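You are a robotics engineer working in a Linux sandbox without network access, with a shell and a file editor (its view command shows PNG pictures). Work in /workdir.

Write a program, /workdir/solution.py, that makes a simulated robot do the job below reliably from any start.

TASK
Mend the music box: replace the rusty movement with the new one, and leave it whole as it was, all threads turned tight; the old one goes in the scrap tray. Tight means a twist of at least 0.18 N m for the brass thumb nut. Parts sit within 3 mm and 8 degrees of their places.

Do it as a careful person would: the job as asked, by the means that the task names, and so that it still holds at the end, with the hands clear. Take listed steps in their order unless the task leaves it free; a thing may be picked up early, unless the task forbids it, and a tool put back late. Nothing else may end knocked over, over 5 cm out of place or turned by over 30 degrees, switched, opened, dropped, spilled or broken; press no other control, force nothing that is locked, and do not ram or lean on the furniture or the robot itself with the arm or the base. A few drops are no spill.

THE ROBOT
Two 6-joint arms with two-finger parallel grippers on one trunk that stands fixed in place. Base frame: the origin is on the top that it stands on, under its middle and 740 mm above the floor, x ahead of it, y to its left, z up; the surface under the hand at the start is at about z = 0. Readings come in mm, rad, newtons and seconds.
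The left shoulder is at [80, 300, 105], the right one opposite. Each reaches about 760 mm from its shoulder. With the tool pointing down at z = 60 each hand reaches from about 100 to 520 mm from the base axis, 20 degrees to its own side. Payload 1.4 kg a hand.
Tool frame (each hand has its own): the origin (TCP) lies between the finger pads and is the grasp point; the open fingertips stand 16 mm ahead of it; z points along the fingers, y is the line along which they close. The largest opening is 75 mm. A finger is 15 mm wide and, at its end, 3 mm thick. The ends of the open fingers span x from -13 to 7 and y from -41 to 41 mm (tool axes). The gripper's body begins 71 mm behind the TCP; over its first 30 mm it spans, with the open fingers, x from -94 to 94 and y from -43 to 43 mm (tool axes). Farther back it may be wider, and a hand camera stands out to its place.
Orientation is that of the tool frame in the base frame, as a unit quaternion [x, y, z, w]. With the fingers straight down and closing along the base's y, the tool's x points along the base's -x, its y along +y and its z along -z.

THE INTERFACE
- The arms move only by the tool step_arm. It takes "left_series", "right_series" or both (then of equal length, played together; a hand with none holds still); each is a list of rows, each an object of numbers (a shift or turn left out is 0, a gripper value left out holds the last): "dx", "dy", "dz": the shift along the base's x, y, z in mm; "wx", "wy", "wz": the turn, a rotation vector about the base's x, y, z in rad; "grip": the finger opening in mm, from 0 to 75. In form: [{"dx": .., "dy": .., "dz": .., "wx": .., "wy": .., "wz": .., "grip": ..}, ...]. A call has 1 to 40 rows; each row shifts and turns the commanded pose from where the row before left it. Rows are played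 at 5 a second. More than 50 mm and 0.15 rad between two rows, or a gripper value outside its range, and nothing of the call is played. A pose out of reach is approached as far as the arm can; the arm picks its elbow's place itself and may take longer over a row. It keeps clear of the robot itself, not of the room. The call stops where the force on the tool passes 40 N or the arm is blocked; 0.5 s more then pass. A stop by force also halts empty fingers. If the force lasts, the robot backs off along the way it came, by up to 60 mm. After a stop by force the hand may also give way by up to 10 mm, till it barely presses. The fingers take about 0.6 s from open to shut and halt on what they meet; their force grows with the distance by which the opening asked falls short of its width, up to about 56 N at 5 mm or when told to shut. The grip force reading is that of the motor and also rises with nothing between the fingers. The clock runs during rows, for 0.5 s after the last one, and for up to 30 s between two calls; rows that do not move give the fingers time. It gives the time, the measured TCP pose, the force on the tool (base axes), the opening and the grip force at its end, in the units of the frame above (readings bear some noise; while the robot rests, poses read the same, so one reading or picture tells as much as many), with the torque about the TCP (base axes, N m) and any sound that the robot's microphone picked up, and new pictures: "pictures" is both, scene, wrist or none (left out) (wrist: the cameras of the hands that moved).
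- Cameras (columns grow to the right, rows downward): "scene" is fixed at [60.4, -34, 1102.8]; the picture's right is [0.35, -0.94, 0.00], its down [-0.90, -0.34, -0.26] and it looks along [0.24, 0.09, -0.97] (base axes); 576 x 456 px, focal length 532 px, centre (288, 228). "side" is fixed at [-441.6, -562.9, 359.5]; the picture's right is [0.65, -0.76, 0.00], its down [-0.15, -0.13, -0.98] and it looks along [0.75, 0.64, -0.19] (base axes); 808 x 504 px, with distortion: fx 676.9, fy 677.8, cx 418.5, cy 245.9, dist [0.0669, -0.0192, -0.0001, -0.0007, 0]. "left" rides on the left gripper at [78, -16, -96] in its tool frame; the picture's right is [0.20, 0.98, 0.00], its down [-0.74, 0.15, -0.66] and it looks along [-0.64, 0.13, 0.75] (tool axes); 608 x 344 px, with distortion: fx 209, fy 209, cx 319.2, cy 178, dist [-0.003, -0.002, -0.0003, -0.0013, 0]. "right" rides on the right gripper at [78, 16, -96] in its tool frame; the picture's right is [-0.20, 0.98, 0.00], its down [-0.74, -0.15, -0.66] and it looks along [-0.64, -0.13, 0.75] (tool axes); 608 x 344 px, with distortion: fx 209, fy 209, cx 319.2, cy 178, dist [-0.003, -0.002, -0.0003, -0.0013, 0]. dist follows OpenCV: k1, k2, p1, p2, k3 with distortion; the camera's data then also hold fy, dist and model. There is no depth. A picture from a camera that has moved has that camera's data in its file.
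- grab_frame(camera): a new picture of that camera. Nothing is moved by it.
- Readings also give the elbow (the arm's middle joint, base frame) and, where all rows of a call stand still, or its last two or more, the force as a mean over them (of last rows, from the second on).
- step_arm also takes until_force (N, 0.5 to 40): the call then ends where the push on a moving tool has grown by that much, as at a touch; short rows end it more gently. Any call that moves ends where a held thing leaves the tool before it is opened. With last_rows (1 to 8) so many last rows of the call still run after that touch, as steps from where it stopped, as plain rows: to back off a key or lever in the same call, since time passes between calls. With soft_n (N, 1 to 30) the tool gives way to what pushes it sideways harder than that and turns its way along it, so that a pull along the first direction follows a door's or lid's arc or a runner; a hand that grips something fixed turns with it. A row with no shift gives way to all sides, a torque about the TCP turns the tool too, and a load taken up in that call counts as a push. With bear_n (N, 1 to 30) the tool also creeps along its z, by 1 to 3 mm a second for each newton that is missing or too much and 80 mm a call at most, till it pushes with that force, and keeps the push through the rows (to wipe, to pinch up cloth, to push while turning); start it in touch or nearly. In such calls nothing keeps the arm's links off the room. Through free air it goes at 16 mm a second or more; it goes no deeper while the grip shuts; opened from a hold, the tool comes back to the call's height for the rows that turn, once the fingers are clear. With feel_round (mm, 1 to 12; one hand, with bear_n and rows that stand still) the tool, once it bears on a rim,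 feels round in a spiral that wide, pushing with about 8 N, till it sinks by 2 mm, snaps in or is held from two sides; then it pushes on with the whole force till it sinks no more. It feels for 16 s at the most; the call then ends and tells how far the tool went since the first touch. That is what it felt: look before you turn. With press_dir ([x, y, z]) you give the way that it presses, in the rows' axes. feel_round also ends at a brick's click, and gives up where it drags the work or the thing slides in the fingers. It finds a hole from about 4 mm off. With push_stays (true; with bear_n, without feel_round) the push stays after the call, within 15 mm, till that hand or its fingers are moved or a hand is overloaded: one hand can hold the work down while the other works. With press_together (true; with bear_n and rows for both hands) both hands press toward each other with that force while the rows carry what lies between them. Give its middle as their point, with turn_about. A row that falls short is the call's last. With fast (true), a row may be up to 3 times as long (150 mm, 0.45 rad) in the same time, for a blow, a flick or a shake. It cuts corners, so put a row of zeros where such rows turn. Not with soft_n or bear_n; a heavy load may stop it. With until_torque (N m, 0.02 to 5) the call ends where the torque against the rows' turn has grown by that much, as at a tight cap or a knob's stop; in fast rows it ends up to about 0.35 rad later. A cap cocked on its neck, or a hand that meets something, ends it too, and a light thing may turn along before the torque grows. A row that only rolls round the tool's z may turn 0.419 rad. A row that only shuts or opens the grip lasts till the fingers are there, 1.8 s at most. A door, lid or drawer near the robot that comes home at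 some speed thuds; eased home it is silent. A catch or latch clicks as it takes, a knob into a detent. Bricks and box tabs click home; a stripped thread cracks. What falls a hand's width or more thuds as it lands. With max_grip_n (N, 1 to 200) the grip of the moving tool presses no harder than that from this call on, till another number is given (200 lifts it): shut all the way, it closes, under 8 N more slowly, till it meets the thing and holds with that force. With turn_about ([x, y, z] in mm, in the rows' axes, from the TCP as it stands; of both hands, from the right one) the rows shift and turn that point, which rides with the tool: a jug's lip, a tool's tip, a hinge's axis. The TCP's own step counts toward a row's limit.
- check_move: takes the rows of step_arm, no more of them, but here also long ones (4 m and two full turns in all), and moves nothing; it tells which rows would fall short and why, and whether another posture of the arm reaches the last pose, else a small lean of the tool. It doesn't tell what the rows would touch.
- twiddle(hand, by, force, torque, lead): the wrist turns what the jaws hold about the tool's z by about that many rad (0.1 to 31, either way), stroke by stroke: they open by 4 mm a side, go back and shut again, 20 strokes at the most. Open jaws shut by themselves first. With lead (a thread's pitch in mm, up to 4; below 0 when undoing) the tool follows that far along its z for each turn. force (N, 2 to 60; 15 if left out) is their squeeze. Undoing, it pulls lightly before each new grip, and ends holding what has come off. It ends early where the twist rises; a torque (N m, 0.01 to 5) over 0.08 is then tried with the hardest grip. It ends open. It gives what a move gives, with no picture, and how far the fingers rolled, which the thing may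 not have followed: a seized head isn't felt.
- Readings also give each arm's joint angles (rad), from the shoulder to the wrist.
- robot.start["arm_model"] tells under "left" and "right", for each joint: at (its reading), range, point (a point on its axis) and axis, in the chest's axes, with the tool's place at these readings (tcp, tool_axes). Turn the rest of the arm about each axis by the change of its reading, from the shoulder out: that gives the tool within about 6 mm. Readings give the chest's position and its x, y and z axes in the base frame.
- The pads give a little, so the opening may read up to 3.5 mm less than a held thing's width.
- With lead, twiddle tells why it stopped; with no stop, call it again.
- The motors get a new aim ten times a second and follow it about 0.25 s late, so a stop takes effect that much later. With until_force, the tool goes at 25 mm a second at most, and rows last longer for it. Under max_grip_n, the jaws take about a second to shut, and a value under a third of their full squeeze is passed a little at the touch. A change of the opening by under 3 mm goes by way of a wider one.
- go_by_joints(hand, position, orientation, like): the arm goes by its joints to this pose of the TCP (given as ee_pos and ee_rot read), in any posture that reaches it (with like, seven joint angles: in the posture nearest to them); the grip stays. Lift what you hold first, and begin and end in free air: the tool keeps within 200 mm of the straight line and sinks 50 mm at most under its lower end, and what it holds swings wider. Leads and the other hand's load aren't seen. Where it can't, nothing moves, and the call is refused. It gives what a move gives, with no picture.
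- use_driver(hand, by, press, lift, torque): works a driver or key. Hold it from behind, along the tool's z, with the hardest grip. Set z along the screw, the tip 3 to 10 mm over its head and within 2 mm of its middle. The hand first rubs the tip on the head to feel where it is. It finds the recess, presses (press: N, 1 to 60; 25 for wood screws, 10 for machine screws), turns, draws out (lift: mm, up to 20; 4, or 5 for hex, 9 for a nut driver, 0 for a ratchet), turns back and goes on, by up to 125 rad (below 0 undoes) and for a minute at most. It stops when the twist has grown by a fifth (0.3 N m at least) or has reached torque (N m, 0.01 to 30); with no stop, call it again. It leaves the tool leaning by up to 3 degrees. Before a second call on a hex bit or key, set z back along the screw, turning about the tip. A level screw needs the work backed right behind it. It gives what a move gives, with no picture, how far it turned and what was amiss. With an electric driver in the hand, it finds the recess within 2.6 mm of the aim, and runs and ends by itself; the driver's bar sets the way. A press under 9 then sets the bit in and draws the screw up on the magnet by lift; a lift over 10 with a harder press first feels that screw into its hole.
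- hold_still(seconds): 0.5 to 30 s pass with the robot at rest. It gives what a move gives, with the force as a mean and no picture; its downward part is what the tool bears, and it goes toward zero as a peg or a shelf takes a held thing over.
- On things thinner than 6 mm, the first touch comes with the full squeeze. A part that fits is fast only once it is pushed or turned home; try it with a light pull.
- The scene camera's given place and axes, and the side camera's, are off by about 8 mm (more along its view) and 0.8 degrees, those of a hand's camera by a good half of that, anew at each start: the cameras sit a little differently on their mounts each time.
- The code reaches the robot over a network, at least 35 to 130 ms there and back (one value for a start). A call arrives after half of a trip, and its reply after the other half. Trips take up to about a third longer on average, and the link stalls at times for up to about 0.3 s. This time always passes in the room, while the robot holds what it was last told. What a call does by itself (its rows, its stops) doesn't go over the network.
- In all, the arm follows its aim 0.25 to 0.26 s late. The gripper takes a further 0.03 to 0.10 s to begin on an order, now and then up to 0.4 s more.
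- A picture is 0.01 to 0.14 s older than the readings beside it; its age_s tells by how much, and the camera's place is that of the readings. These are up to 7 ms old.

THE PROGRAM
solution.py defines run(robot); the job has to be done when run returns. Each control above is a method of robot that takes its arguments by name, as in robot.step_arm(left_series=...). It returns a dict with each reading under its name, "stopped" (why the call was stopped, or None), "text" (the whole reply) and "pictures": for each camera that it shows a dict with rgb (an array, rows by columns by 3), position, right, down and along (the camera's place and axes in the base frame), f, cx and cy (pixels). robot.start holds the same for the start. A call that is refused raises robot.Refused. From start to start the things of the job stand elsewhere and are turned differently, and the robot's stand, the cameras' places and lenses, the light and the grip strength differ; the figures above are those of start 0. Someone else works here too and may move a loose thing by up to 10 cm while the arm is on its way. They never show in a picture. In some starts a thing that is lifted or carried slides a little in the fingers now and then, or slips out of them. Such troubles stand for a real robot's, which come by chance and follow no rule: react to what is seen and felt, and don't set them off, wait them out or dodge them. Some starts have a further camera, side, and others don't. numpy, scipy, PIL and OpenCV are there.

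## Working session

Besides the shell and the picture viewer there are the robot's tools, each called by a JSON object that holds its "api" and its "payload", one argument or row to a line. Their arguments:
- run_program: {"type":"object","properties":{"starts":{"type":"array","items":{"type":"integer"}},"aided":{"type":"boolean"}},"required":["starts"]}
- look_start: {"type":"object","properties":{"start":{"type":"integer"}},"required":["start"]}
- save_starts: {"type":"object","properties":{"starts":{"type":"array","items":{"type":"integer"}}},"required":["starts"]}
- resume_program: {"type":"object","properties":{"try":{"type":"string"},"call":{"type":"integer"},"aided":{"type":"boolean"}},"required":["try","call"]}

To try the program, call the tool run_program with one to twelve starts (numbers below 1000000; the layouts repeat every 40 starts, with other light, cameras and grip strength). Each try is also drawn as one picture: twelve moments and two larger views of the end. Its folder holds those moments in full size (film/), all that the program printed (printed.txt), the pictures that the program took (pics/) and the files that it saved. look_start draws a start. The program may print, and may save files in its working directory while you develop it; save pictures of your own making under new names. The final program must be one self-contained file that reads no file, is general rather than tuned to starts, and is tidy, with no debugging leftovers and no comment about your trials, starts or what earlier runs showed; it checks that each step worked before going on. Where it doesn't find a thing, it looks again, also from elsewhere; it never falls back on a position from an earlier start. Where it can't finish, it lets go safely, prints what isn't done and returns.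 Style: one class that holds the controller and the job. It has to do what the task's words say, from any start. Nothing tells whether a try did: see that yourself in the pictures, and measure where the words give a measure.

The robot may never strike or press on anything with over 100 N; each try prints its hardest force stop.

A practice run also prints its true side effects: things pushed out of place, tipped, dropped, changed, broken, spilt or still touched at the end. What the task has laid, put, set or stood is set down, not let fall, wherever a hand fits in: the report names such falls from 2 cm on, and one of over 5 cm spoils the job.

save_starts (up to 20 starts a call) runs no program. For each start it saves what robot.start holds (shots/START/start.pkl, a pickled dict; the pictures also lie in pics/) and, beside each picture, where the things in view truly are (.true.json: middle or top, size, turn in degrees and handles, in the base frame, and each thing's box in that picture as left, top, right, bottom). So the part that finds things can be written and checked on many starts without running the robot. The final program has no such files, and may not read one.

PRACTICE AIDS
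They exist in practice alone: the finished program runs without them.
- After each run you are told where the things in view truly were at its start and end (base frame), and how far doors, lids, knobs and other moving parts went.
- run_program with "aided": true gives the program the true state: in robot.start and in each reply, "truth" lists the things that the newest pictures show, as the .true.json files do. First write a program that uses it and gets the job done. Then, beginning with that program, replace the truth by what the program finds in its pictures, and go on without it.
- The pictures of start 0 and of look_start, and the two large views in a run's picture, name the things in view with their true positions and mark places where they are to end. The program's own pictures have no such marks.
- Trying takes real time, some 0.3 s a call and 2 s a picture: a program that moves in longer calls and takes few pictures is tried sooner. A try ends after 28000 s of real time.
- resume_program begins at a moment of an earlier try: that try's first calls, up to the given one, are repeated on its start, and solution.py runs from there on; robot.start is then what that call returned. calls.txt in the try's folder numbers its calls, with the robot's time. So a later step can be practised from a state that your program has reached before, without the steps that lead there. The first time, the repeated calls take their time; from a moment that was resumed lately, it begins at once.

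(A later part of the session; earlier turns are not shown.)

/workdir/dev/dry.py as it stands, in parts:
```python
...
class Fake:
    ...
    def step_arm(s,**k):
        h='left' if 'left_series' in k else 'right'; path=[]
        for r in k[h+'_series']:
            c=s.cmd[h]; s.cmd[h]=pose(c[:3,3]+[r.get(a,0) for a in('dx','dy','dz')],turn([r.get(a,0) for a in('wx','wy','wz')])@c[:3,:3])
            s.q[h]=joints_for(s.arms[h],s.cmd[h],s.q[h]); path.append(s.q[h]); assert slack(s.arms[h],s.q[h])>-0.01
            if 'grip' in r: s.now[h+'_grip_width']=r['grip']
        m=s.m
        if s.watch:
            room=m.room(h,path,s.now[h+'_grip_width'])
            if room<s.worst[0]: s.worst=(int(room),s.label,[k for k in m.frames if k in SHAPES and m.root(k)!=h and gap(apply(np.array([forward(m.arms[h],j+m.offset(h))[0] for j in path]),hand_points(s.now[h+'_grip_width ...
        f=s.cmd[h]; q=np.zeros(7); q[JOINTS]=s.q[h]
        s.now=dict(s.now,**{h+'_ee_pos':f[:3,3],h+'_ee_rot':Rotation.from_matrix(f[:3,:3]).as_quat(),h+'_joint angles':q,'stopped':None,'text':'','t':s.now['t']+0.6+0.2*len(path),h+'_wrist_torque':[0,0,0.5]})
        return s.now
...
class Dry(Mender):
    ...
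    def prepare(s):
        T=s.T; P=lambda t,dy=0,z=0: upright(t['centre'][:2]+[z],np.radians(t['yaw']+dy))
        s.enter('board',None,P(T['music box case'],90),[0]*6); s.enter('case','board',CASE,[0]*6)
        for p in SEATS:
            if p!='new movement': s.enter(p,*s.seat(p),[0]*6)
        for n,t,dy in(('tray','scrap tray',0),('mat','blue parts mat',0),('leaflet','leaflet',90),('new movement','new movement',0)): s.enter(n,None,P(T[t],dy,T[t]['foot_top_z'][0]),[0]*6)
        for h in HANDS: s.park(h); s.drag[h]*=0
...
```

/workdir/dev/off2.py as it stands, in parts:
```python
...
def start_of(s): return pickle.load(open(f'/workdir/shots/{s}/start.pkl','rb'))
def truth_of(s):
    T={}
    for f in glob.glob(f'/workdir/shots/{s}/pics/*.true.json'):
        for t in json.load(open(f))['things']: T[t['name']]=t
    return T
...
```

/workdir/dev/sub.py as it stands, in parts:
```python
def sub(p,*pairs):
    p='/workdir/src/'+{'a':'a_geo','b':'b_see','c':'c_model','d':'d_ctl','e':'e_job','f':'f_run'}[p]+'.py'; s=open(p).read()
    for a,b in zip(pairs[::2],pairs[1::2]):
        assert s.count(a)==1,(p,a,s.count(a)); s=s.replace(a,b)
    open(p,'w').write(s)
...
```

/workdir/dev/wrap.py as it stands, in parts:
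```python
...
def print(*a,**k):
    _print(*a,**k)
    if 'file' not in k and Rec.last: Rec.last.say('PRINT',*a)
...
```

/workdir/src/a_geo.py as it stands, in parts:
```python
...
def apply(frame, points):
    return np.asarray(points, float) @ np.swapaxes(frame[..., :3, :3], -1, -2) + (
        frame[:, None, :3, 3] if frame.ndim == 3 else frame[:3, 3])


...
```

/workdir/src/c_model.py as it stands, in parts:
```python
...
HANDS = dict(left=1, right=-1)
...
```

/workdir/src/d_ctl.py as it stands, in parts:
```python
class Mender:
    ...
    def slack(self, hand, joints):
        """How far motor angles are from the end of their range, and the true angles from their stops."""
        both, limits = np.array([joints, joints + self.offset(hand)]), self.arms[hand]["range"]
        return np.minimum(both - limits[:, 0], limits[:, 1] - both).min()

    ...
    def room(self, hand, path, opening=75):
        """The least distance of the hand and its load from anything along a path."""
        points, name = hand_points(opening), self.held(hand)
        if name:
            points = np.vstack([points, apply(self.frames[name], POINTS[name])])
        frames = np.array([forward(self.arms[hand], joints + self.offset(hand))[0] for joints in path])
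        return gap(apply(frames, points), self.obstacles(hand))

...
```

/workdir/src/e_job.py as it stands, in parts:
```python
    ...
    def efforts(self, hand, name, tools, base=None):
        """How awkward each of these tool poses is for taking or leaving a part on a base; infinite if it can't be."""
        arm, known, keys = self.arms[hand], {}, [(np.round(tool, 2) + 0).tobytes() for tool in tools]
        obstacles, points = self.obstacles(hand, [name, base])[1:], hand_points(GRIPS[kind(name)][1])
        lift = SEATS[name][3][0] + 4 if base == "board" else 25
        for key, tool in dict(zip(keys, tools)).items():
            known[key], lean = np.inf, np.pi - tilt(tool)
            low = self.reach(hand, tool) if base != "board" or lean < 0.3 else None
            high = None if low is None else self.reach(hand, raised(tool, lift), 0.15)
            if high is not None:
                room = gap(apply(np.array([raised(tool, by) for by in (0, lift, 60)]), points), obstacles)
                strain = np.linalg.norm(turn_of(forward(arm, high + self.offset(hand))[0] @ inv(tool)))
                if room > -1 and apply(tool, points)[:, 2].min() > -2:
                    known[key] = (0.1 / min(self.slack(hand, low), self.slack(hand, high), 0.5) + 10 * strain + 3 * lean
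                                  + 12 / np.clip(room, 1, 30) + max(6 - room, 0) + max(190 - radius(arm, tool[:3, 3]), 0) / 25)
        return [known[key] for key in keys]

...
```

```bash
cd /workdir; sed -n 271,530p src/e_job.py; cat dev/build.sh dev/sum.sh dev/tr.sh
```

```text
        """Lowers the part in the hand into its place on the box, lets go and sees that it sits."""
        parent, seat = self.seat(name)
        local = inv(self.at(parent)) @ goal
        mouths, floor = SEATS[name][3], THREAD * (kind(name) == "nut")

        def over(by, shift=(0, 0, 0), yaw=0.0):
            return pose(shift) @ raised(self.at(parent) @ local, by) @ upright(UP * 0, yaw) @ inv(self.frames[name])

        def height():
            return (inv(local) @ self.relative(name, parent)[0])[2, 3]

        self.travel(hand, over(mouths[0] + 14), lean=0.4)
        self.check_grip(hand, name)
        for mouth in mouths:
            self.slide(hand, over(max(height() - 3, mouth + 5)), over(mouth + 5), lean=0.3, free=True)
            self.check_grip(hand, name)
            for shift in PROBES:
                self.settle(hand, over(mouth + 3.5, shift), 0.6)
                if not any(shift):
                    self.check_grip(hand, name)
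                    self.settle(hand, over(mouth + 3.5), 0.6)
                self.slide(hand, over(mouth - 8, shift), pace=2, lean=0.3)
                if height() < mouth - 3.5:
                    break
                self.slide(hand, over(mouth + 5, shift), lean=0.3)
            else:
                raise RuntimeError("the %s doesn't go in" % name)
        self.slide(hand, raised(self.at(hand), floor - 4 - height()), pace=4, lean=0.3)
        for attempt in range(4):
            if height() < floor + 1.5 and (attempt or name != "cover") or attempt and kind(name) == "nut":
                break
            hops = [over(floor + 1.5 + 3.5 * (-1) ** n, toward(0.9 * n + attempt) * 2.5, 0.02 * np.sin(0.6 * n + attempt))
                    for n in range(10)]
            self.slide(hand, *hops, over(floor - 3 - attempt), pace=8, lean=0.3)
        self.release(hand, name, parent)
        self.slide(hand, raised(self.at(hand), self.above(name)), pace=8, lean=0.5)
        self.loosen("case", [0.4, 0.4, 0, 0, 0, 0.004])
        self.inspect(hand, name, raised(local, floor))

    def inspect(self, hand, name, seat):
        """Sees that a part sits at this pose on what bears it, also from other sides if it shows badly or seems off."""
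        parent, most = self.parent[name], (2.5, 2.0, 0.022 if name == "cover" else 0.08)
        for swing in (None, 1.2, -1.2):
            if swing is None or self.peek(hand, self.at(name)[:3, 3], swing, 60, 150):
                merit = self.look(hand, name)[name]
                off = step_of(inv(seat) @ self.frames[name])
                off = np.array([np.hypot(*off[:2]), off[2], np.hypot(*off[3:5])])
                if merit > SEEN and (off < most).all():
                    break
        if (off > most).any():
            raise RuntimeError("the %s doesn't sit in its place" % name)
        self.know(name, parent, seat, self.play_of(name)[:5] + [np.inf])

    def deliver(self, hand, name, base):
        """Takes the part in the hand to the tray or the box, or failing that nearer to it. Tells whether it got there."""
        costs = self.leaving(hand, name, base, [inv(self.frames[name])])[0] if base else [np.inf]
        if min(costs) > RELAY:
            self.set_down(hand, name, self.free_spot(hand, name, base))
            return base is None
        goal = min(zip(costs, self.goals(name, base)),
                   key=lambda entry: entry[0] + 0.1 * abs(wrap(heading(entry[1]) - heading(self.at(name)))))[1]
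        if base == "board":
            self.fit(hand, name, goal)
            return True
        local = inv(self.at("tray")) @ goal
        self.travel(hand, raised(goal, 40) @ inv(self.frames[name]), lean=0.4)
        if not self.confirm(hand, "tray"):
            return False
        self.set_down(hand, name, self.at("tray") @ local)
        return True

    def bring(self, name, base=None):
        """Brings a part to the box, the tray or a free spot on the table, whatever goes wrong on the way."""
        setbacks = 0
        for _ in range(24):
            hand = self.root(name)
            try:
                if name in self.lost or (not self.gripping(hand, name) if hand in HANDS else setbacks > 1):
                    setbacks = 0
                    self.search(name)
                elif hand not in HANDS:
                    self.take_up(name, base)
                    setbacks *= self.root(name) not in HANDS
                elif setbacks > 1:
                    setbacks = 0
                    self.set_down(hand, name, self.free_spot(hand, name, base))
                elif self.deliver(hand, name, base):
                    return
            except (RuntimeError, ValueError, self.robot.Refused) as setback:
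                print("Trying again:", setback)
                setbacks += 1
        raise RuntimeError("the %s couldn't be moved" % name)

    # ------------------------------------------------------------ the thumb nuts

    def swing(self, name):
        """The hand that can roll farthest round a nut, and the lowest and highest yaw of that roll."""
        place, best = apply(self.at("case") @ self.seat(name)[1], GRIPS["nut"][0]), (-np.inf, None, 0, 0)
        for hand, arm in self.arms.items():
            yaws = bearing(arm, place) + np.arange(-1.8, 1.81, 0.15)
            costs = self.efforts(hand, name, [pointing(place, yaw) for yaw in yaws], "board")
            for low in range(len(yaws)):
                for high in range(low + 5, len(yaws)):
                    worth = yaws[high] - yaws[low] - 0.3 * max(costs[low:high + 1]) - 0.1 * (hand != self.active)
                    best = max(best, (worth, hand, yaws[low], yaws[high]), key=lambda entry: entry[0])
        if best[1] is None:
            raise RuntimeError("no hand can turn the " + name)
        return best[1:]

    def come_to(self, name, end):
        """Brings a hand round a nut at one end of its roll: 0 for the lowest yaw, 1 for the highest."""
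        self.use(self.swing(name)[0])
        hand, *ends = self.swing(name)
        self.use(hand)
        self.approach(hand, name, inv(self.at(name)) @ pointing(apply(self.at(name), GRIPS["nut"][0]), ends[end]))
        return hand, *ends

    def roll(self, hand, name, start, end, lift=0.0, gripped=True, **options):
        """Rolls the hand round a nut from one yaw to another; a gripped nut follows its thread."""
        place, rise = apply(self.at(name), GRIPS["nut"][0]), gripped * (end - start) / (2 * np.pi) * PITCH
        n = int(abs(end - start) / 0.3) + 1
        path = [self.reach(hand, pointing(place + UP * (rise + lift) * share, start + (end - start) * share), 0.1, 0.0)
                for share in np.arange(1, n + 1) / n]
        if any(joints is None for joints in path):
            raise RuntimeError("the roll round the %s is out of reach" % name)
        whole = self.play(hand, path, fast=n > 1, free=not gripped, **options)
        self.frames[name] = raised(self.frames[name], rise * whole)
        return whole

    def unscrew(self, name):
        """Turns a nut to just short of its thread's end, and off with one long stroke."""
        hand, low, high = self.come_to(name, 0)
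        strokes = int(np.ceil(self.wound[name] / (high - low)))
        for stroke in range(strokes + 4):
            angle = self.wound[name] / (strokes - stroke) if stroke < strokes else high - low
            self.grip(hand, name, 200 if stroke == 0 else None)
            self.roll(hand, name, low, low + angle, 1.0 if stroke < strokes else 2.5)
            self.wound[name] = max(self.wound[name] - angle, 0)
            if stroke >= strokes and self.comes_off(hand, name):
                return
            self.jaws(hand, 36)
            self.roll(hand, name, low + angle, low, gripped=False, rest=1)
        raise RuntimeError("the %s doesn't come off" % name)

    def comes_off(self, hand, name):
        """Lifts a gripped nut a little, and all the way if the case still shows as well where it stood."""
        start, seat = self.at(hand), self.frames[name]
        self.hold(hand, name)
        self.loosen("case", [0.5, 0.5, 0, 0, 0, 0.005])
        before = self.look(hand)
        self.slide(hand, raised(start, 11), pace=4, lean=0.3)
        after = self.look(hand)
        free = sum(after[part] - 0.55 * before[part] for part in ("case", "cover", self.spindle)) > 0
        self.slide(hand, raised(start, 20) if free else start, lean=0.3)
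        if not free:
            self.enter(name, "case", seat, self.play_of(name))
        return free

    def tighten(self, name):
        """Runs a nut down its stud with a light grip, then tightens it by small steps with the hardest."""
        hand, low, high = self.come_to(name, 1)
        running, seat = [], self.seat(name)[1]
        for _ in range(int((TURNS + 2) * 2 * np.pi / (high - low)) + 1):
            self.grip(hand, name)
            free = self.roll(hand, name, high, low, until_torque=0.15)
            running += [self.now[hand + "_wrist_torque"][2]] * free
            self.jaws(hand, 36)
            self.frames[name][2, 3] = max(self.frames[name][2, 3], seat[2, 3])
            self.roll(hand, name, low + (heading(self.at(hand)) + np.pi - low + 0.5) % (2 * np.pi) - 0.5, high,
                      gripped=False, rest=1)
            if not free:
                break
        self.settle(hand, pointing(apply(self.at(name), GRIPS["nut"][0]), high), 1.0, 2)
        self.grip(hand, name, 200)
        twist, idle = 0.0, np.median(running or [0.1])
        for yaw in np.arange(high, max(low, high - 2.0), -0.08):
            self.roll(hand, name, yaw, yaw - 0.08, rest=2)
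            twist = max(twist, self.now[hand + "_wrist_torque"][2] - idle)
            if twist > TIGHT:
                break
        self.jaws(hand, 40)
        self.slide(hand, raised(self.at(hand), self.above(name)), pace=8, lean=0.5)
        self.loosen("case", [0.6, 0.6, 0, 0, 0, 0.006])
        self.loosen(name, [0, 0, 1.5, 0, 0, 0])
        self.look(hand)
        if twist < 0.22 or self.frames[name][2, 3] > seat[2, 3] + 2:
            raise RuntimeError("the %s isn't tight" % name)

    # ------------------------------------------------------------ the job

    def prepare(self):
        missing = self.survey({camera: view_of(picture) for camera, picture in self.robot.start["pictures"].items()
                               if camera == "scene"})
        for hand in HANDS:
            self.park(hand)
        if missing:
            missing = self.survey({camera: self.picture(camera) for camera in ("scene", "side") if camera + " camera" in self.frames})
        if set(missing) - {"mat", "leaflet"}:
            raise RuntimeError("not found: " + ", ".join(missing))

    def fasten(self, name):
        """Tightens a nut; if that fails twice, it is taken off and put on afresh."""
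        for attempt in range(4):
            try:
                return self.tighten(name)
            except (RuntimeError, ValueError, self.robot.Refused) as setback:
                print("Trying again:", setback)
                self.jaws(self.active, GRIPS["nut"][1])
            if attempt == 1:
                risen = self.frames[name][2, 3] - self.seat(name)[1][2, 3]
                self.wound[name] = max(TURNS - risen / PITCH - 1, 0) * 2 * np.pi
                self.bring(name, "board")
        raise RuntimeError("the %s couldn't be tightened" % name)

    def renew(self):
        self.bring("new movement", "board")
        self.spindle = "new movement"

    def steps(self):
        nuts, step = ["left nut", "right nut"], functools.partial
        return ([("find the things", self.prepare)]
                + [("take off the " + name, step(self.bring, name)) for name in ["cone", "dish"] + nuts + ["cover"]]
                + [("scrap the rusty movement", step(self.bring, "rusty movement", "tray")),
                   ("fit the new movement", self.renew), ("fit the cover", step(self.bring, "cover", "board"))]
                + [pair for name in nuts[::-1] for pair in (("fit the " + name, step(self.bring, name, "board")),
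                                                            ("tighten the " + name, step(self.fasten, name)))]
                + [("fit the " + name, step(self.bring, name, "board")) for name in ("dish", "cone")]
                + [("clear the hands", lambda: self.park(self.active))])

    def give_up(self):
        """Sets down what a hand still holds and takes the hand away."""
        hand = self.active
        try:
            name = hand and self.held(hand)
            if name and self.gripping(hand, name):
                self.set_down(hand, name, self.free_spot(hand, name, None))
            if hand:
                self.jaws(hand, 75)
                self.park(hand)
        except (RuntimeError, ValueError, self.robot.Refused) as setback:
            print("The hand couldn't be cleared:", setback)

    def mend(self):
        steps = self.steps()
        for number, (_, step) in enumerate(steps):
            try:
                step()
            except (RuntimeError, ValueError, self.robot.Refused) as setback:
                self.give_up()
                print("Stopped, as %s. Not done: %s." % (setback, "; ".join(label for label, _ in steps[number:])))
                return
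        print("The music box is mended.")
#!/bin/bash
# usage: build.sh "args of develop"
cd /workdir; (cat src/[a-e]_*.py dev/harness.py dev/wrap.py; echo "def run(robot): develop(robot,$1)") > solution.py; python3 -m py_compile solution.py
#!/bin/bash
# one line a run, with every setback
for d in /workdir/runs/$1*; do echo "$(basename $d): $(grep -a 'DONE' $d/trace.txt | sed 's/^ *//') $(grep -a STEP $d/trace.txt | tail -1 | sed 's/^ *//')"; cut -c1-200 $d/printed.txt | sort | uniq -c | head -8; grep -a "^[A-Za-z]*Error" $d/trace.txt | cut -c1-200; done
#!/bin/bash
# usage: tr.sh run [from-step [to-step]]
f=$(ls -d /workdir/runs/$1 /workdir/runs/$1_* 2>/dev/null | head -1)
awk -v a="${2:-0}" -v b="${3:-99}" '/^ +STEP/{s=$2} s>=a && s<=b' $f/trace.txt | grep -v "grab_frame" | sed "s/step_arm //; s/'left_series': /L/; s/'right_series': /R/; s/np.float64//g; s/'max_grip_n': /g/; s/'fast': True/fast/; s/; the commanded pose.*//" | cut -c1-${W:-230}
```

```bash
cd /workdir; cat dev/wrap.py dev/harness.py dev/off2.py dev/sub.py dev/show.py
```

```text
def _wrap(name,after):
    f=getattr(Mender,name)
    def g(self,*a,**k):
        r=f(self,*a,**k); after(self,r,*a,**k); return r
    setattr(Mender,name,g)
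TN={'case':'music box case','cover':'pale wooden cover','dish':'silver ring dish','cone':'pink ring cone','tray':'scrap tray','mat':'blue parts mat'}
def _short(n): return n.replace(' movement','').replace('left ','L').replace('right ','R')
def _look(m,r,hand,*names):
    R=m.robot; b=inv(m.at('board')); hn=m.held(hand)
    R.say('look',' '.join('%s %.2f'%(_short(n),q) for n,q in r.items() if q),'| tool',apply(b,m.at(hand)[:3,3]).round(1),*( ['held',apply(b,m.at(hn)[:3,3]).round(1),'in hand',m.frames[hn][:3,3].round(1),'tilt %.1f'%np.degrees(tilt(m.at(hn)))] if hn else []))
    T=R.truth; c=[t for t in T if t['name']==TN['case']]
    want=[n for n in ([hn] if hn else [])+list(names)]
    for n in want:
        R.say('truth',_short(n),[(t['centre'],t['yaw'],t.get('tilt'),t['foot_top_z'][0]) for t in T if t['name']==TN.get(n,'brass thumb nut' if 'nut' in n else n)],'est',m.at(n)[:3,3].round(1),'%.0f'%np.degrees(heading(m.at(n))),'board',m.at('board')[:2,3].round(1))
    R.snap(m,'look')
_wrap('look',_look)
_wrap('settle',lambda m,r,h,goal,*a,**k: m.robot.say('settled',np.array(m.miss(h,m.line(h,goal,goal,1,0.3)[0]))*[1,1,57]))
_wrap('spot',lambda m,r,cam,view,name,*a: m.robot.say('spot',cam,name,r,hunt.last,*([m.at(name)[:3,3].round(),'%.0f tilt %.0f'%(np.degrees(heading(m.at(name))),np.degrees(tilt(m.at(name))))] if r else []),'truth',[(t['centre'],t['yaw'],t.get('tilt')) for t in m.robot.truth if t['name']==TN.get(name,'brass thumb nut' if 'nut' in name else name)]))
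_wrap('choose',lambda m,r,name,gb: m.robot.say('choose',name,r[0],'yaw %.2f'%wrap(heading(m.at(name)@r[1])+np.pi),'lean %.2f'%(np.pi-tilt(r[1]))))
_wrap('free_spot',lambda m,r,*a: m.robot.say('free spot',r[:3,3],'%.2f'%heading(r)))
_wrap('swing',lambda m,r,*a: m.robot.say('swing',r))
_wrap('calibrate',lambda m,r,h: m.robot.say('calibrated',np.degrees(m.state[SLOT[h]]),m.at('board')[:2,3]))
_wrap('search',lambda m,r,n: m.robot.say('FOUND',n,'on',m.parent[n]))
_hunt=hunt
def hunt(*a,**k):
    t=time.process_time(); r=_hunt(*a,**k); hunt.last='score %.2f cpu %.0f'%(r[0],time.process_time()-t); return r
_insp=Mender.inspect
def _inspect(m,hand,name,seat):
    k=m.know; m.know=lambda *a: (m.robot.say('inspected',name,step_of(inv(seat)@m.frames[name])*[1,1,1,57,57,57]),k(*a))
    try: _insp(m,hand,name,seat)
    except RuntimeError: m.robot.say('OFF',name,step_of(inv(seat)@m.frames[name])*[1,1,1,57,57,57]); raise
    finally: del m.know
Mender.inspect=_inspect
_print=print
def print(*a,**k):
    _print(*a,**k)
    if 'file' not in k and Rec.last: Rec.last.say('PRINT',*a)
def develop(robot,resume=None,stop=None):
    first=0; t0=time.time()
    if resume:
        n,tag,d=[s for s in read_snaps(resume[0]) if s[0]==resume[1] and s[1].startswith('step')][-1]; robot=Rec(robot,n0=n); m=revive(d,robot); first=int(tag.split()[1])
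    else: robot=Rec(robot); m=Mender(robot)
    for i,(label,step) in enumerate(m.steps()):
        if i<first: continue
        if i==stop: break
        robot.say('STEP',i,label,'call',robot.n,'t',m.now['t'],'real %.0f cpu %.0f'%(time.time()-t0,time.process_time())); robot.snap(m,'step %d'%i)
        try: step()
        except Exception: robot.say('FAILED',traceback.format_exc()); print('FAILED',label); return
    robot.say('DONE',m.now['t'],'real %.0f cpu %.0f'%(time.time()-t0,time.process_time())); robot.snap(m,'step %d'%i)


import pickle, time, glob, os, traceback
np.set_printoptions(precision=2, suppress=True, linewidth=220)
class Rec:
    """Development only: logs every call, and replays the first calls of an earlier try."""
    last=None
    def __init__(s, robot, replay=None, upto=10**9, folder='.', n0=0):
        Rec.last=s; s._r=robot; s.truth=[]; s.n=n0; s.calls=[]; s.m=None; s.snaps=open(folder+'/snaps.pkl','wb'); s.old=[]; s.upto=upto; s.folder=folder
        s.Refused=getattr(robot,'Refused',KeyError); s.f=open(folder+'/trace.txt','w'); s.t0=time.time(); s.out=open(folder+'/calls.pkl','wb')
        if replay: s.old=read_calls(replay); s.start=s.old[0][2]
        else: s.start=robot.start
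        s._keep('start',{},s.start)
    def _keep(s,name,kw,res):
        r=res
        if isinstance(res,dict) and res.get('pictures'):
            r=dict(res,pictures={c:dict(p,rgb=cv2.imencode('.png',np.asarray(p['rgb']),[cv2.IMWRITE_PNG_COMPRESSION,1])[1]) for c,p in res['pictures'].items()})
        if s._r is not None: pickle.dump((name,dict(kw,_n=s.n),r),s.out); s.out.flush()
    def snap(s,m,tag=''):
        d={k:v for k,v in m.__dict__.items() if k not in('robot','view','know')}; d['now']={k:v for k,v in d['now'].items() if k not in('pictures',)}
        pickle.dump((s.n,tag,d),s.snaps); s.snaps.flush()
    def say(s,*a): print('   ',*a,file=s.f,flush=True)
    def __getattr__(s,name):
        def call(**kw):
            s.n+=1
            if s.n<len(s.old) and s.n<=s.upto:
                nm,k0,res=s.old[s.n]
                if nm!=name: s.say('REPLAY MISMATCH',s.n,nm,name); raise SystemExit('replay mismatch at %d %s %s'%(s.n,nm,name))
            elif s._r is None: raise SystemExit('end of replay')
            else:
                try: res=getattr(s._r,name)(**kw)
                except s.Refused as e: res={'refused':str(e),'text':'REFUSED '+str(e)}
            s._keep(name,kw,res); s.truth=res.get('truth') or s.truth
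            h='left' if 'left_series' in kw or kw.get('hand')=='left' or kw.get('camera')=='left' else 'right'
            k={a:(len(b) if a.endswith('series') else b) for a,b in kw.items()}
            extra=[l for l in res['text'].split('\n') if not l.startswith(('left_','right_','t:','chest')) and 'joints allow' not in l]
            if name!='grab_frame' and h+'_ee_pos' in res: print(s.n,name,k,'t',res['t'],res[h+'_ee_pos'],'F',res[h+'_ft_force'],'T',res[h+'_wrist_torque'],'g',res[h+'_grip_width'],res[h+'_grip_force'],res.get('stopped') or '',*extra,file=s.f,flush=True)
            else: print(s.n,name,k,*([] if name=='grab_frame' else extra),file=s.f,flush=True)
            if 'refused' in res: raise s.Refused(res['refused'])
            return res
        return call
def read_calls(run):
    out=[]
    with open(glob.glob('/workdir/runs/%s*/calls.pkl'%run)[0],'rb') as f:
        while True:
            try: name,kw,r=pickle.load(f)
            except EOFError: break
            if isinstance(r,dict):
                for p in (r.get('pictures') or {}).values(): p['rgb']=cv2.imdecode(p['rgb'],1)
            out.append((name,kw,r))
    return out
def read_snaps(run):
    out=[]
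    with open(glob.glob('/workdir/runs/%s*/snaps.pkl'%run)[0],'rb') as f:
        while True:
            try: out.append(pickle.load(f))
            except EOFError: return out
def revive(d,robot=None):
    m=Mender.__new__(Mender)
    m.lost=set(); m.wound={n:TURNS*2*np.pi-0.3 for n in('left nut','right nut')}; m.__dict__.update(d); m.robot=robot
    return m
def calls_by_n(run):
    return {kw.get('_n',i):(name,kw,r) for i,(name,kw,r) in enumerate(read_calls(run))}
import sys, os, json, pickle, glob, time; sys.path.insert(0,'/workdir/dev')
for f in sorted(glob.glob('/workdir/src/[a-c]_*.py')): exec(compile(open(f).read(),f,'exec'))
open('/tmp/cls.py','w').write(open('/workdir/src/d_ctl.py').read()+open('/workdir/src/e_job.py').read())
for f in ('/tmp/cls.py','/workdir/dev/harness.py'): exec(compile(open(f).read(),f,'exec'))
from util import tile, zoom
def label(im,t,y=20): cv2.putText(im,str(t),(5,y),0,0.6,(0,255,0),2); return im
def start_of(s): return pickle.load(open(f'/workdir/shots/{s}/start.pkl','rb'))
def truth_of(s):
    T={}
    for f in glob.glob(f'/workdir/shots/{s}/pics/*.true.json'):
        for t in json.load(open(f))['things']: T[t['name']]=t
    return T
def draw(view,things,others=(),k=2,im=None,clear=1.0):
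    if im is None: im=cv2.resize(np.clip(view['rgb'],0,255).astype(np.uint8),None,fx=k,fy=k,interpolation=cv2.INTER_CUBIC)
    for i,(b,f) in enumerate(things):
        m=outline(view,b,f,list(things[:i])+list(things[i+1:])+list(others),2.5,clear)
        for u in pixels(view,apply(f,m['points'])): cv2.circle(im,tuple(((u+0.5)*k-0.5).round().astype(int)),1 if k>2 else 0,(0,255,0),-1)
    return im
def sub(p,*pairs):
    p='/workdir/src/'+{'a':'a_geo','b':'b_see','c':'c_model','d':'d_ctl','e':'e_job','f':'f_run'}[p]+'.py'; s=open(p).read()
    for a,b in zip(pairs[::2],pairs[1::2]):
        assert s.count(a)==1,(p,a,s.count(a)); s=s.replace(a,b)
    open(p,'w').write(s)
def cut(p,start,end,new):
    p='/workdir/src/'+{'a':'a_geo','b':'b_see','c':'c_model','d':'d_ctl','e':'e_job','f':'f_run'}[p]+'.py'; s=open(p).read()
    assert s.count(start)==1,(start,s.count(start)); i=s.index(start); j=s.index(end,i+1) if end else len(s); open(p,'w').write(s[:i]+new+s[j:])
exec(open('/workdir/dev/off2.py').read())
def show(run,ns,k=2,cols=2,crop=None):
    C=calls_by_n(run); S=read_snaps(run); ims=[]
    for n in ns:
        d=[s for s in S if s[0]==n][0][2]; m=revive(d); name,kw,r=C[n]; cam=kw['camera']; v=view_of(r['pictures'][cam])
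        sc=m.scenery(cam); im=draw(v,sc[2:],sc[:2],k=k)
        if crop: im=im[crop[1]*k:crop[3]*k,crop[0]*k:crop[2]*k].copy()
        ims.append(label(im,n))
    tile(ims,cols)
if __name__=='__main__' and len(sys.argv)>2:
    show(sys.argv[1],[int(a) for a in sys.argv[2:]],k=2,cols=1 if len(sys.argv)<5 else 2,crop=None if len(sys.argv)<5 else (120,0,520,344))
```

```bash
cd /workdir; export OMP_NUM_THREADS=1 OPENBLAS_NUM_THREADS=1
python3 - <<'E'
s=open('dev/dry.py').read()
s=s.replace("assert slack(s.arms[h],s.q[h])>-0.01","R=s.arms[h]['range']; assert min((s.q[h]-R[:,0]).min(),(R[:,1]-s.q[h]).min())>-0.01")
open('dev/dry.py','w').write(s)
E
(timeout 550 python3 dev/dry.py 4 5 9 12 2>&1 | tail -30 | cut -c1-300 > /tmp/d1.txt &) ; timeout 550 python3 dev/dry.py 13 14 17 28 2>&1 | tail -30 | cut -c1-300; sleep 5; cat /tmp/d1.txt
```

```text
13 t538 cpu13 (-12, 'find the things', ['leaflet']) L con(284,200) L dis(334,250) L lef(309,324) R rig(309,-150) L cov(284,399) R rus(431,-189) L R r3.6 L l3.6 L
14 t531 cpu13 (-9, 'find the things', ['leaflet']) L con(309,250) L dis(309,324) L lef(284,399) L rig(359,399) L cov(234,474) R rus(391,-166) L l3.6 L l3.6 L
17 t604 cpu16 (-4, 'find the things', ['leaflet']) L con(259,324) L dis(259,449) L lef(184,499) L rig(334,499) L cov(109,549) R rus(347,-138) [r137 l0.0] [r137 l0.0] L l3.6 L l3.6 L
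28 t546 cpu12 (10, 'take off the left nut', ['dish']) L con(334,250) L dis(384,299) L lef(309,324) L rig(259,250) L cov(334,399) R rus(424,-145) R L l3.6 L l3.6 L
```

```bash
sleep 20; cat /tmp/d1.txt; cd /workdir; export OMP_NUM_THREADS=1; python3 - <<'E'
exec(open('/workdir/dev/off2.py').read())
for n in (4,5,13,14,17,0):
    T=truth_of(n); t=T['leaflet']; print(n,t['centre'],t['yaw'],t.get('size'),start_of(n)['left_ee_pos'],start_of(n)['right_ee_pos'])
E
```

```text
4 [532.0, 152.0, 133.0] -84.0 [420.0, 193.0, 265.0] [397.0, 296.7, 112.1] [398.7, -296.0, 119.8]
5 [512.0, 32.0, 133.0] -85.0 [420.0, 193.0, 265.0] [397.0, 296.0, 125.0] [396.8, -295.8, 121.2]
13 [483.0, 121.0, 133.0] -93.0 [420.0, 193.0, 265.0] [387.6, 221.3, 123.7] [397.4, -296.2, 120.5]
14 [480.0, 167.0, 133.0] -105.0 [420.0, 193.0, 265.0] [397.8, 296.3, 117.4] [398.2, -295.5, 127.1]
17 [445.0, 220.0, 133.0] -74.0 [420.0, 193.0, 265.0] [304.7, 296.4, 127.6] [398.4, -295.9, 120.0]
0 [591.0, 266.0, 133.0] -101.0 [420.0, 193.0, 265.0] [397.1, 295.8, 115.5] [396.3, -295.7, 121.3]
```

```bash
cat /tmp/d1.txt; cd /workdir; ps aux | grep dry.py | head -3; ls shots/13/pics shots/14/pics
```

```text
Trying again: there is no free spot for the cover
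Trying again: there is no free spot for the cover
Trying again: there is no free spot for the cover
9 FAIL take off the cover RuntimeError("the cover couldn't be moved")
9 t306 cpu127 (8, 'find the things', ['leaflet']) R con(309,-324) R dis(209,-150) L lef(334,150) R rig(359,-374) L
Trying again: there is no free spot for the cover
Trying again: there is no free spot for the cover
Trying again: there is no free spot for the cover
Trying again: there is no free spot for the cover
Trying again: there is no free spot for the cover
Trying again: there is no free spot for the cover
Trying again: there is no free spot for the cover
Trying again: there is no free spot for the cover
Trying again: there is no free spot for the cover
Trying again: there is no free spot for the cover
Trying again: there is no free spot for the cover
Trying again: there is no free spot for the cover
Trying again: there is no free spot for the cover
Trying again: there is no free spot for the cover
Trying again: there is no free spot for the cover
Trying again: there is no free spot for the cover
Trying again: there is no free spot for the cover
Trying again: there is no free spot for the cover
Trying again: there is no free spot for the cover
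Trying again: there is no free spot for the cover
Trying again: there is no free spot for the cover
Trying again: there is no free spot for the cover
Trying again: there is no free spot for the cover
12 FAIL take off the cover RuntimeError("the cover couldn't be moved")
12 t312 cpu149 (11, 'take off the left nut', ['dish']) R con(209,-150) R dis(334,-374) L lef(334,150) R rig(259,-424) L
agent     5410  0.0  0.0   4320  2672 ?        S    17:12   0:00 grep dry.py
shots/13/pics:
000_left.json
000_left.png
000_left.true.json
000_right.json
000_right.png
000_right.true.json
000_scene.json
000_scene.png
000_scene.true.json
000_side.json
000_side.png
000_side.true.json

shots/14/pics:
000_left.json
000_left.png
000_left.true.json
000_right.json
000_right.png
000_right.true.json
000_scene.json
000_scene.png
000_scene.true.json
000_side.json
000_side.png
000_side.true.json
```

```bash
cd /workdir; export OMP_NUM_THREADS=1 OPENBLAS_NUM_THREADS=1
python3 - <<'E'
exec(open('/workdir/dev/sub.py').read())
sub('e',"apply(tool, points)[:, 2].min() > -2:","apply(tool, points)[:, 2].min() > -6:")
E
cat > /tmp/t1.py <<'E'
import sys; ns=sys.argv[1:]; sys.argv=sys.argv[:1]
exec(open('/workdir/dev/dry.py').read())
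for n in map(int,ns):
    r=Fake(start_of(n)); m=r.m=Dry(r); m.T=truth_of(n); r.watch=False; r.label=''
    pk=m.park; m.park=lambda h:None; m.prepare()
    for h in HANDS:
        log=[]; pl=m.play
        m.play=lambda hh,path,**k: log.extend(int(m.room(hh,[j])) for j in path)
        r0=m.room(h,[m.joints[h]]); pk(h); del m.play
        if min(log+[r0])<15: print(n,h,int(r0),log)
E
python3 /tmp/t1.py $(seq 0 39)
```

```text
2 left -1 [7, 7, 7, 39, 50, 50, 50, 50, 50, 50, 50, 50]
4 left -11 [-2, 8, 8, 23, 34, 49, 50, 50, 50, 50, 50, 50]
5 left 0 [2, 2, 2, 36, 50, 50, 50, 50, 50, 50, 50, 50]
9 left 1 [8, 15, 23, 23, 32, 44, 50, 50, 50, 50, 50, 50, 50]
13 left -20 [-12, 0, 13, 13, 16, 24, 35, 49, 50, 50, 50, 50, 50, 50, 50, 50, 50, 50]
14 left -17 [-9, 0, 0, 19, 42, 50, 50, 50, 50, 50, 50, 50]
16 left 7 [12, 17, 17, 22, 25, 31, 39, 50, 50, 50, 50, 50]
17 left -13 [-4, 5, 20, 20, 21, 26, 32, 34, 38, 46, 50, 50, 50, 50, 50, 50, 50]
20 left 10 [18, 26, 26, 31, 37, 39, 45, 50, 50, 50, 50, 50]
21 left -1 [7, 17, 17, 28, 43, 50, 50, 50, 50, 50, 50, 50]
26 left 0 [8, 15, 24, 24, 35, 50, 50, 50, 50, 50, 50, 50, 50]
38 left 0 [6, 13, 13, 18, 25, 26, 31, 38, 48, 50, 50, 50, 50, 50]
```

```bash
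cd /workdir; export OMP_NUM_THREADS=1 OPENBLAS_NUM_THREADS=1
sed -i "s/if room<s.worst\[0\]:/if room<s.worst[0] and s.label!='find the things':/" dev/dry.py
(timeout 570 python3 dev/dry.py $(seq 0 19) > /tmp/d1.txt 2>&1 &) ; timeout 570 python3 dev/dry.py $(seq 20 39) > /tmp/d2.txt 2>&1; sleep 15; cat /tmp/d1.txt /tmp/d2.txt | uniq -c | cut -c6-260
```

```text
 1 0 t529 cpu10 (10, 'take off the left nut', ['dish']) L con(334,349) L dis(384,399) L lef(284,399) L rig(334,474) L cov(234,474) L rus(320,-103) L l3.6 L l3.6 L
 1 1 t531 cpu10 (10, 'take off the left nut', ['dish']) L con(309,299) L dis(384,299) L lef(309,374) L rig(384,399) L cov(284,449) R rus(356,-147) L l3.6 L l3.6 L
 1 2 t576 cpu11 (8, 'fit the cone', ['new movement']) L con(284,200) L dis(309,274) L lef(384,299) R rig(359,-250) L cov(309,374) R rus(267,-186) R L R r3.6 L l3.6 L
 1 3 t541 cpu10 (10, 'take off the left nut', ['dish']) L con(334,250) L dis(384,299) L lef(309,324) L rig(259,250) L cov(334,399) R rus(413,-133) L l3.6 L l3.6 L
 1 4 t576 cpu11 (8, 'fit the cone', ['new movement']) L con(334,200) L dis(334,274) L lef(259,200) R rig(359,-150) L cov(284,349) R rus(491,-212) L R r3.6 L l3.6 L
 1 5 t582 cpu11 (8, 'fit the cone', ['new movement']) L con(284,200) L dis(309,274) L lef(384,299) R rig(309,-299) L cov(309,374) R rus(312,-183) L R r3.6 L l3.6 L
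 1 6 t544 cpu15 (9, 'fit the right nut', ['case']) L con(334,299) L dis(384,349) L lef(309,374) L rig(259,324) L cov(209,150) L rus(184,0) R rus(428,-137) L l3.6 L l3.6 L
 1 7 t571 cpu9 (8, 'fit the cone', ['new movement']) L con(334,200) L dis(384,250) L lef(259,200) R rig(309,-275) L cov(334,324) R rus(424,-172) R L R r3.6 L l3.6 L
 1 8 t537 cpu9 (10, 'take off the left nut', ['dish']) L con(334,250) L dis(384,299) L lef(309,324) L rig(259,250) L cov(334,399) R rus(441,-144) L l3.6 L l3.6 L
 1 9 t551 cpu9 (11, 'take off the left nut', ['dish']) R con(309,-324) R dis(209,-150) L lef(334,150) R rig(359,-374) L cov(284,225) R rus(432,-240) [r151 l0.0] [r151 l0.0] R L R r3.6 L l3.6 R
 1 10 t581 cpu9 (8, 'fit the cone', ['new movement']) L con(284,200) L dis(309,274) L lef(334,349) R rig(284,-150) L cov(284,424) R rus(389,-193) L R r3.6 L l3.6 L
 1 11 t550 cpu14 (9, 'fit the new movement', []) L con(334,299) L dis(384,349) L lef(309,374) L rig(259,324) L cov(209,150) L rus(184,0) R rus(434,-129) [r269 l0.3] [r269 l0.3] R L l3.6 L l3.6 L
 1 12 t553 cpu10 (11, 'take off the left nut', ['dish']) R con(209,-150) R dis(334,-374) L lef(334,150) R rig(259,-424) L cov(334,225) R rus(422,-249) [r168 l0.0] [r168 l0.0] R L R r3.6 L l3.6 R
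 1 13 t538 cpu9 (10, 'take off the left nut', ['dish']) L con(284,200) L dis(334,250) L lef(309,324) R rig(309,-150) L cov(284,399) R rus(431,-189) L R r3.6 L l3.6 L
 1 14 t531 cpu10 (9, 'fit the right nut', ['new movement']) L con(309,250) L dis(309,324) L lef(284,399) L rig(359,399) L cov(234,474) R rus(391,-166) L l3.6 L l3.6 L
 1 15 t545 cpu10 (10, 'take off the left nut', ['dish']) L con(309,150) L dis(284,225) L lef(309,299) L rig(284,374) L cov(359,424) R rus(191,-232) L l3.6 L l3.6 L
 1 16 t560 cpu12 (10, 'take off the left nut', ['dish']) L con(284,250) L dis(260,325) L lef(284,424) L rig(359,449) L cov(209,474) R rus(351,-156) L l3.6 L l3.6 L
 1 17 t604 cpu12 (12, 'take off the left nut', ['dish']) L con(259,324) L dis(259,449) L lef(184,499) L rig(334,499) L cov(109,549) R rus(347,-138) [r137 l0.0] [r137 l0.0] L l3.6 L l3.6 L
 1 18 t510 cpu9 (10, 'take off the left nut', ['dish']) L con(334,299) L dis(384,349) L lef(309,374) L rig(259,299) L cov(334,449) L rus(420,-65) L l3.6 L l3.6 L
 1 19 t548 cpu11 (10, 'take off the left nut', ['dish']) L con(284,250) L dis(284,324) L lef(284,424) L rig(234,474) L cov(334,499) R rus(275,-148) L l3.6 L l3.6 L
 1 20 t547 cpu11 (10, 'take off the left nut', ['dish']) L con(284,250) L dis(284,324) L lef(259,424) L rig(309,474) L cov(184,499) R rus(422,-120) R L l3.6 L l3.6 L
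 1 21 t515 cpu10 (10, 'take off the left nut', ['dish']) L con(309,299) L dis(359,349) L lef(284,374) L rig(334,424) L cov(234,449) L rus(377,-83) L l3.6 L l3.6 L
 1 22 t535 cpu10 (10, 'take off the left nut', ['dish']) L con(334,250) L dis(384,299) L lef(309,324) L rig(259,250) L cov(334,399) R rus(420,-159) L l3.6 L l3.6 L
 1 23 t572 cpu11 (11, 'take off the left nut', ['dish']) R con(284,-325) R dis(309,-399) L lef(334,150) R rig(384,-424) L cov(334,225) R rus(410,-277) [r156 l0.0] [r156 l0.0] R L R r3.6 L l3.6 R
 1 24 t512 cpu10 (11, 'take off the left nut', ['dish']) R con(309,-374) R dis(384,-374) L lef(284,150) R rig(159,-125) R cov(109,124) R rus(371,-248) R r3.6 L l3.6 R
 1 25 t555 cpu11 (10, 'take off the left nut', ['dish', 'cone']) L con(309,299) L dis(309,374) L lef(259,449) L rig(334,449) L cov(184,499) R rus(372,-127) [r175 l0.0] [r175 l0.0] L l3.6 L l3.6 L
 1 26 t521 cpu9 (10, 'take off the left nut', ['dish']) L con(309,299) L dis(359,349) L lef(284,374) L rig(334,424) L cov(234,449) L rus(255,-59) L l3.6 L l3.6 L
 1 27 t557 cpu14 (9, 'fit the right nut', ['case']) L con(334,299) L dis(384,349) L lef(309,374) L rig(259,324) L cov(334,449) L rus(209,25) R rus(486,-116) L l3.6 L l3.6 L
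 1 28 t546 cpu9 (10, 'take off the left nut', ['dish']) L con(334,250) L dis(384,299) L lef(309,324) L rig(259,250) L cov(334,399) R rus(424,-145) R L l3.6 L l3.6 L
 1 29 t530 cpu9 (10, 'fit the right nut', ['new movement']) R con(309,-325) R dis(209,-150) L lef(334,150) R rig(384,-349) R cov(284,-399) R rus(430,-229) [r184 l0.0] [r184 l0.0] R r3.6 L l3.6 R
 1 30 t502 cpu9 (11, 'take off the left nut', ['dish']) R con(309,-349) R dis(384,-349) L lef(284,150) R rig(409,-100) R cov(259,-424) R rus(367,-222) [r112 l0.0] [r112 l0.0] R r3.6 L l3.6 R
 1 31 t544 cpu10 (10, 'take off the left nut', ['dish']) L con(284,250) L dis(284,324) L lef(284,424) L rig(234,474) L cov(309,524) R rus(333,-140) L l3.6 L l3.6 L
 1 32 t541 cpu9 (10, 'take off the left nut', ['dish']) L con(309,150) L dis(284,225) L lef(309,299) L rig(359,349) L cov(284,399) R rus(283,-237) R L l3.6 L l3.6 L
 1 33 t507 cpu10 (10, 'take off the left nut', ['dish']) L con(309,150) L dis(309,275) L lef(284,349) L rig(284,424) L cov(209,474) L rus(364,-68) L l3.6 L l3.6 L
 1 34 t538 cpu9 (10, 'take off the left nut', ['dish']) L con(334,250) L dis(384,299) L lef(309,324) L rig(259,250) L cov(334,399) R rus(410,-194) L l3.6 L l3.6 L
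 1 35 t547 cpu9 (10, 'take off the left nut', ['dish']) L con(309,250) L dis(384,275) L lef(309,324) L rig(409,175) L cov(384,374) R rus(360,-194) L l3.6 L l3.6 L
 1 36 t579 cpu15 (8, 'fit the cone', ['new movement']) L con(334,349) L dis(334,424) L lef(409,349) L rig(259,349) L cov(259,474) L rus(234,-24) R rus(429,-83) L l3.6 L l3.6 L
 1 37 t561 cpu10 (8, 'fit the cone', ['new movement']) L con(334,200) L dis(384,250) L lef(259,200) R rig(334,-275) L cov(334,324) R rus(429,-181) R L R r3.6 L l3.6 L
 1 38 t540 cpu10 (11, 'scrap the rusty movement', ['cover']) L con(259,399) L dis(234,474) L lef(159,499) L rig(184,-124) L cov(284,549) L rus(359,-57) [r173 l0.0] [r173 l0.0] L l3.6 L l3.6 L
 1 39 t573 cpu10 (11, 'take off the left nut', ['dish']) R con(309,-325) R dis(334,-399) L lef(334,150) R rig(259,-374) R cov(209,99) R rus(432,-267) R L R r3.6 L l3.6 R
```

```bash
cd /workdir; export OMP_NUM_THREADS=1 OPENBLAS_NUM_THREADS=1; dev/build.sh ""
nohup nice -n 19 sh -c 'OFF="[0,0,0,0.1,0,0]" python3 dev/dry.py $(seq 0 39) > /tmp/d3.txt 2>&1; OFF="[0,0,0,-0.1,0,0]" python3 dev/dry.py $(seq 0 39) > /tmp/d4.txt 2>&1' >/dev/null 2>&1 &
```

```text
(no output)
```

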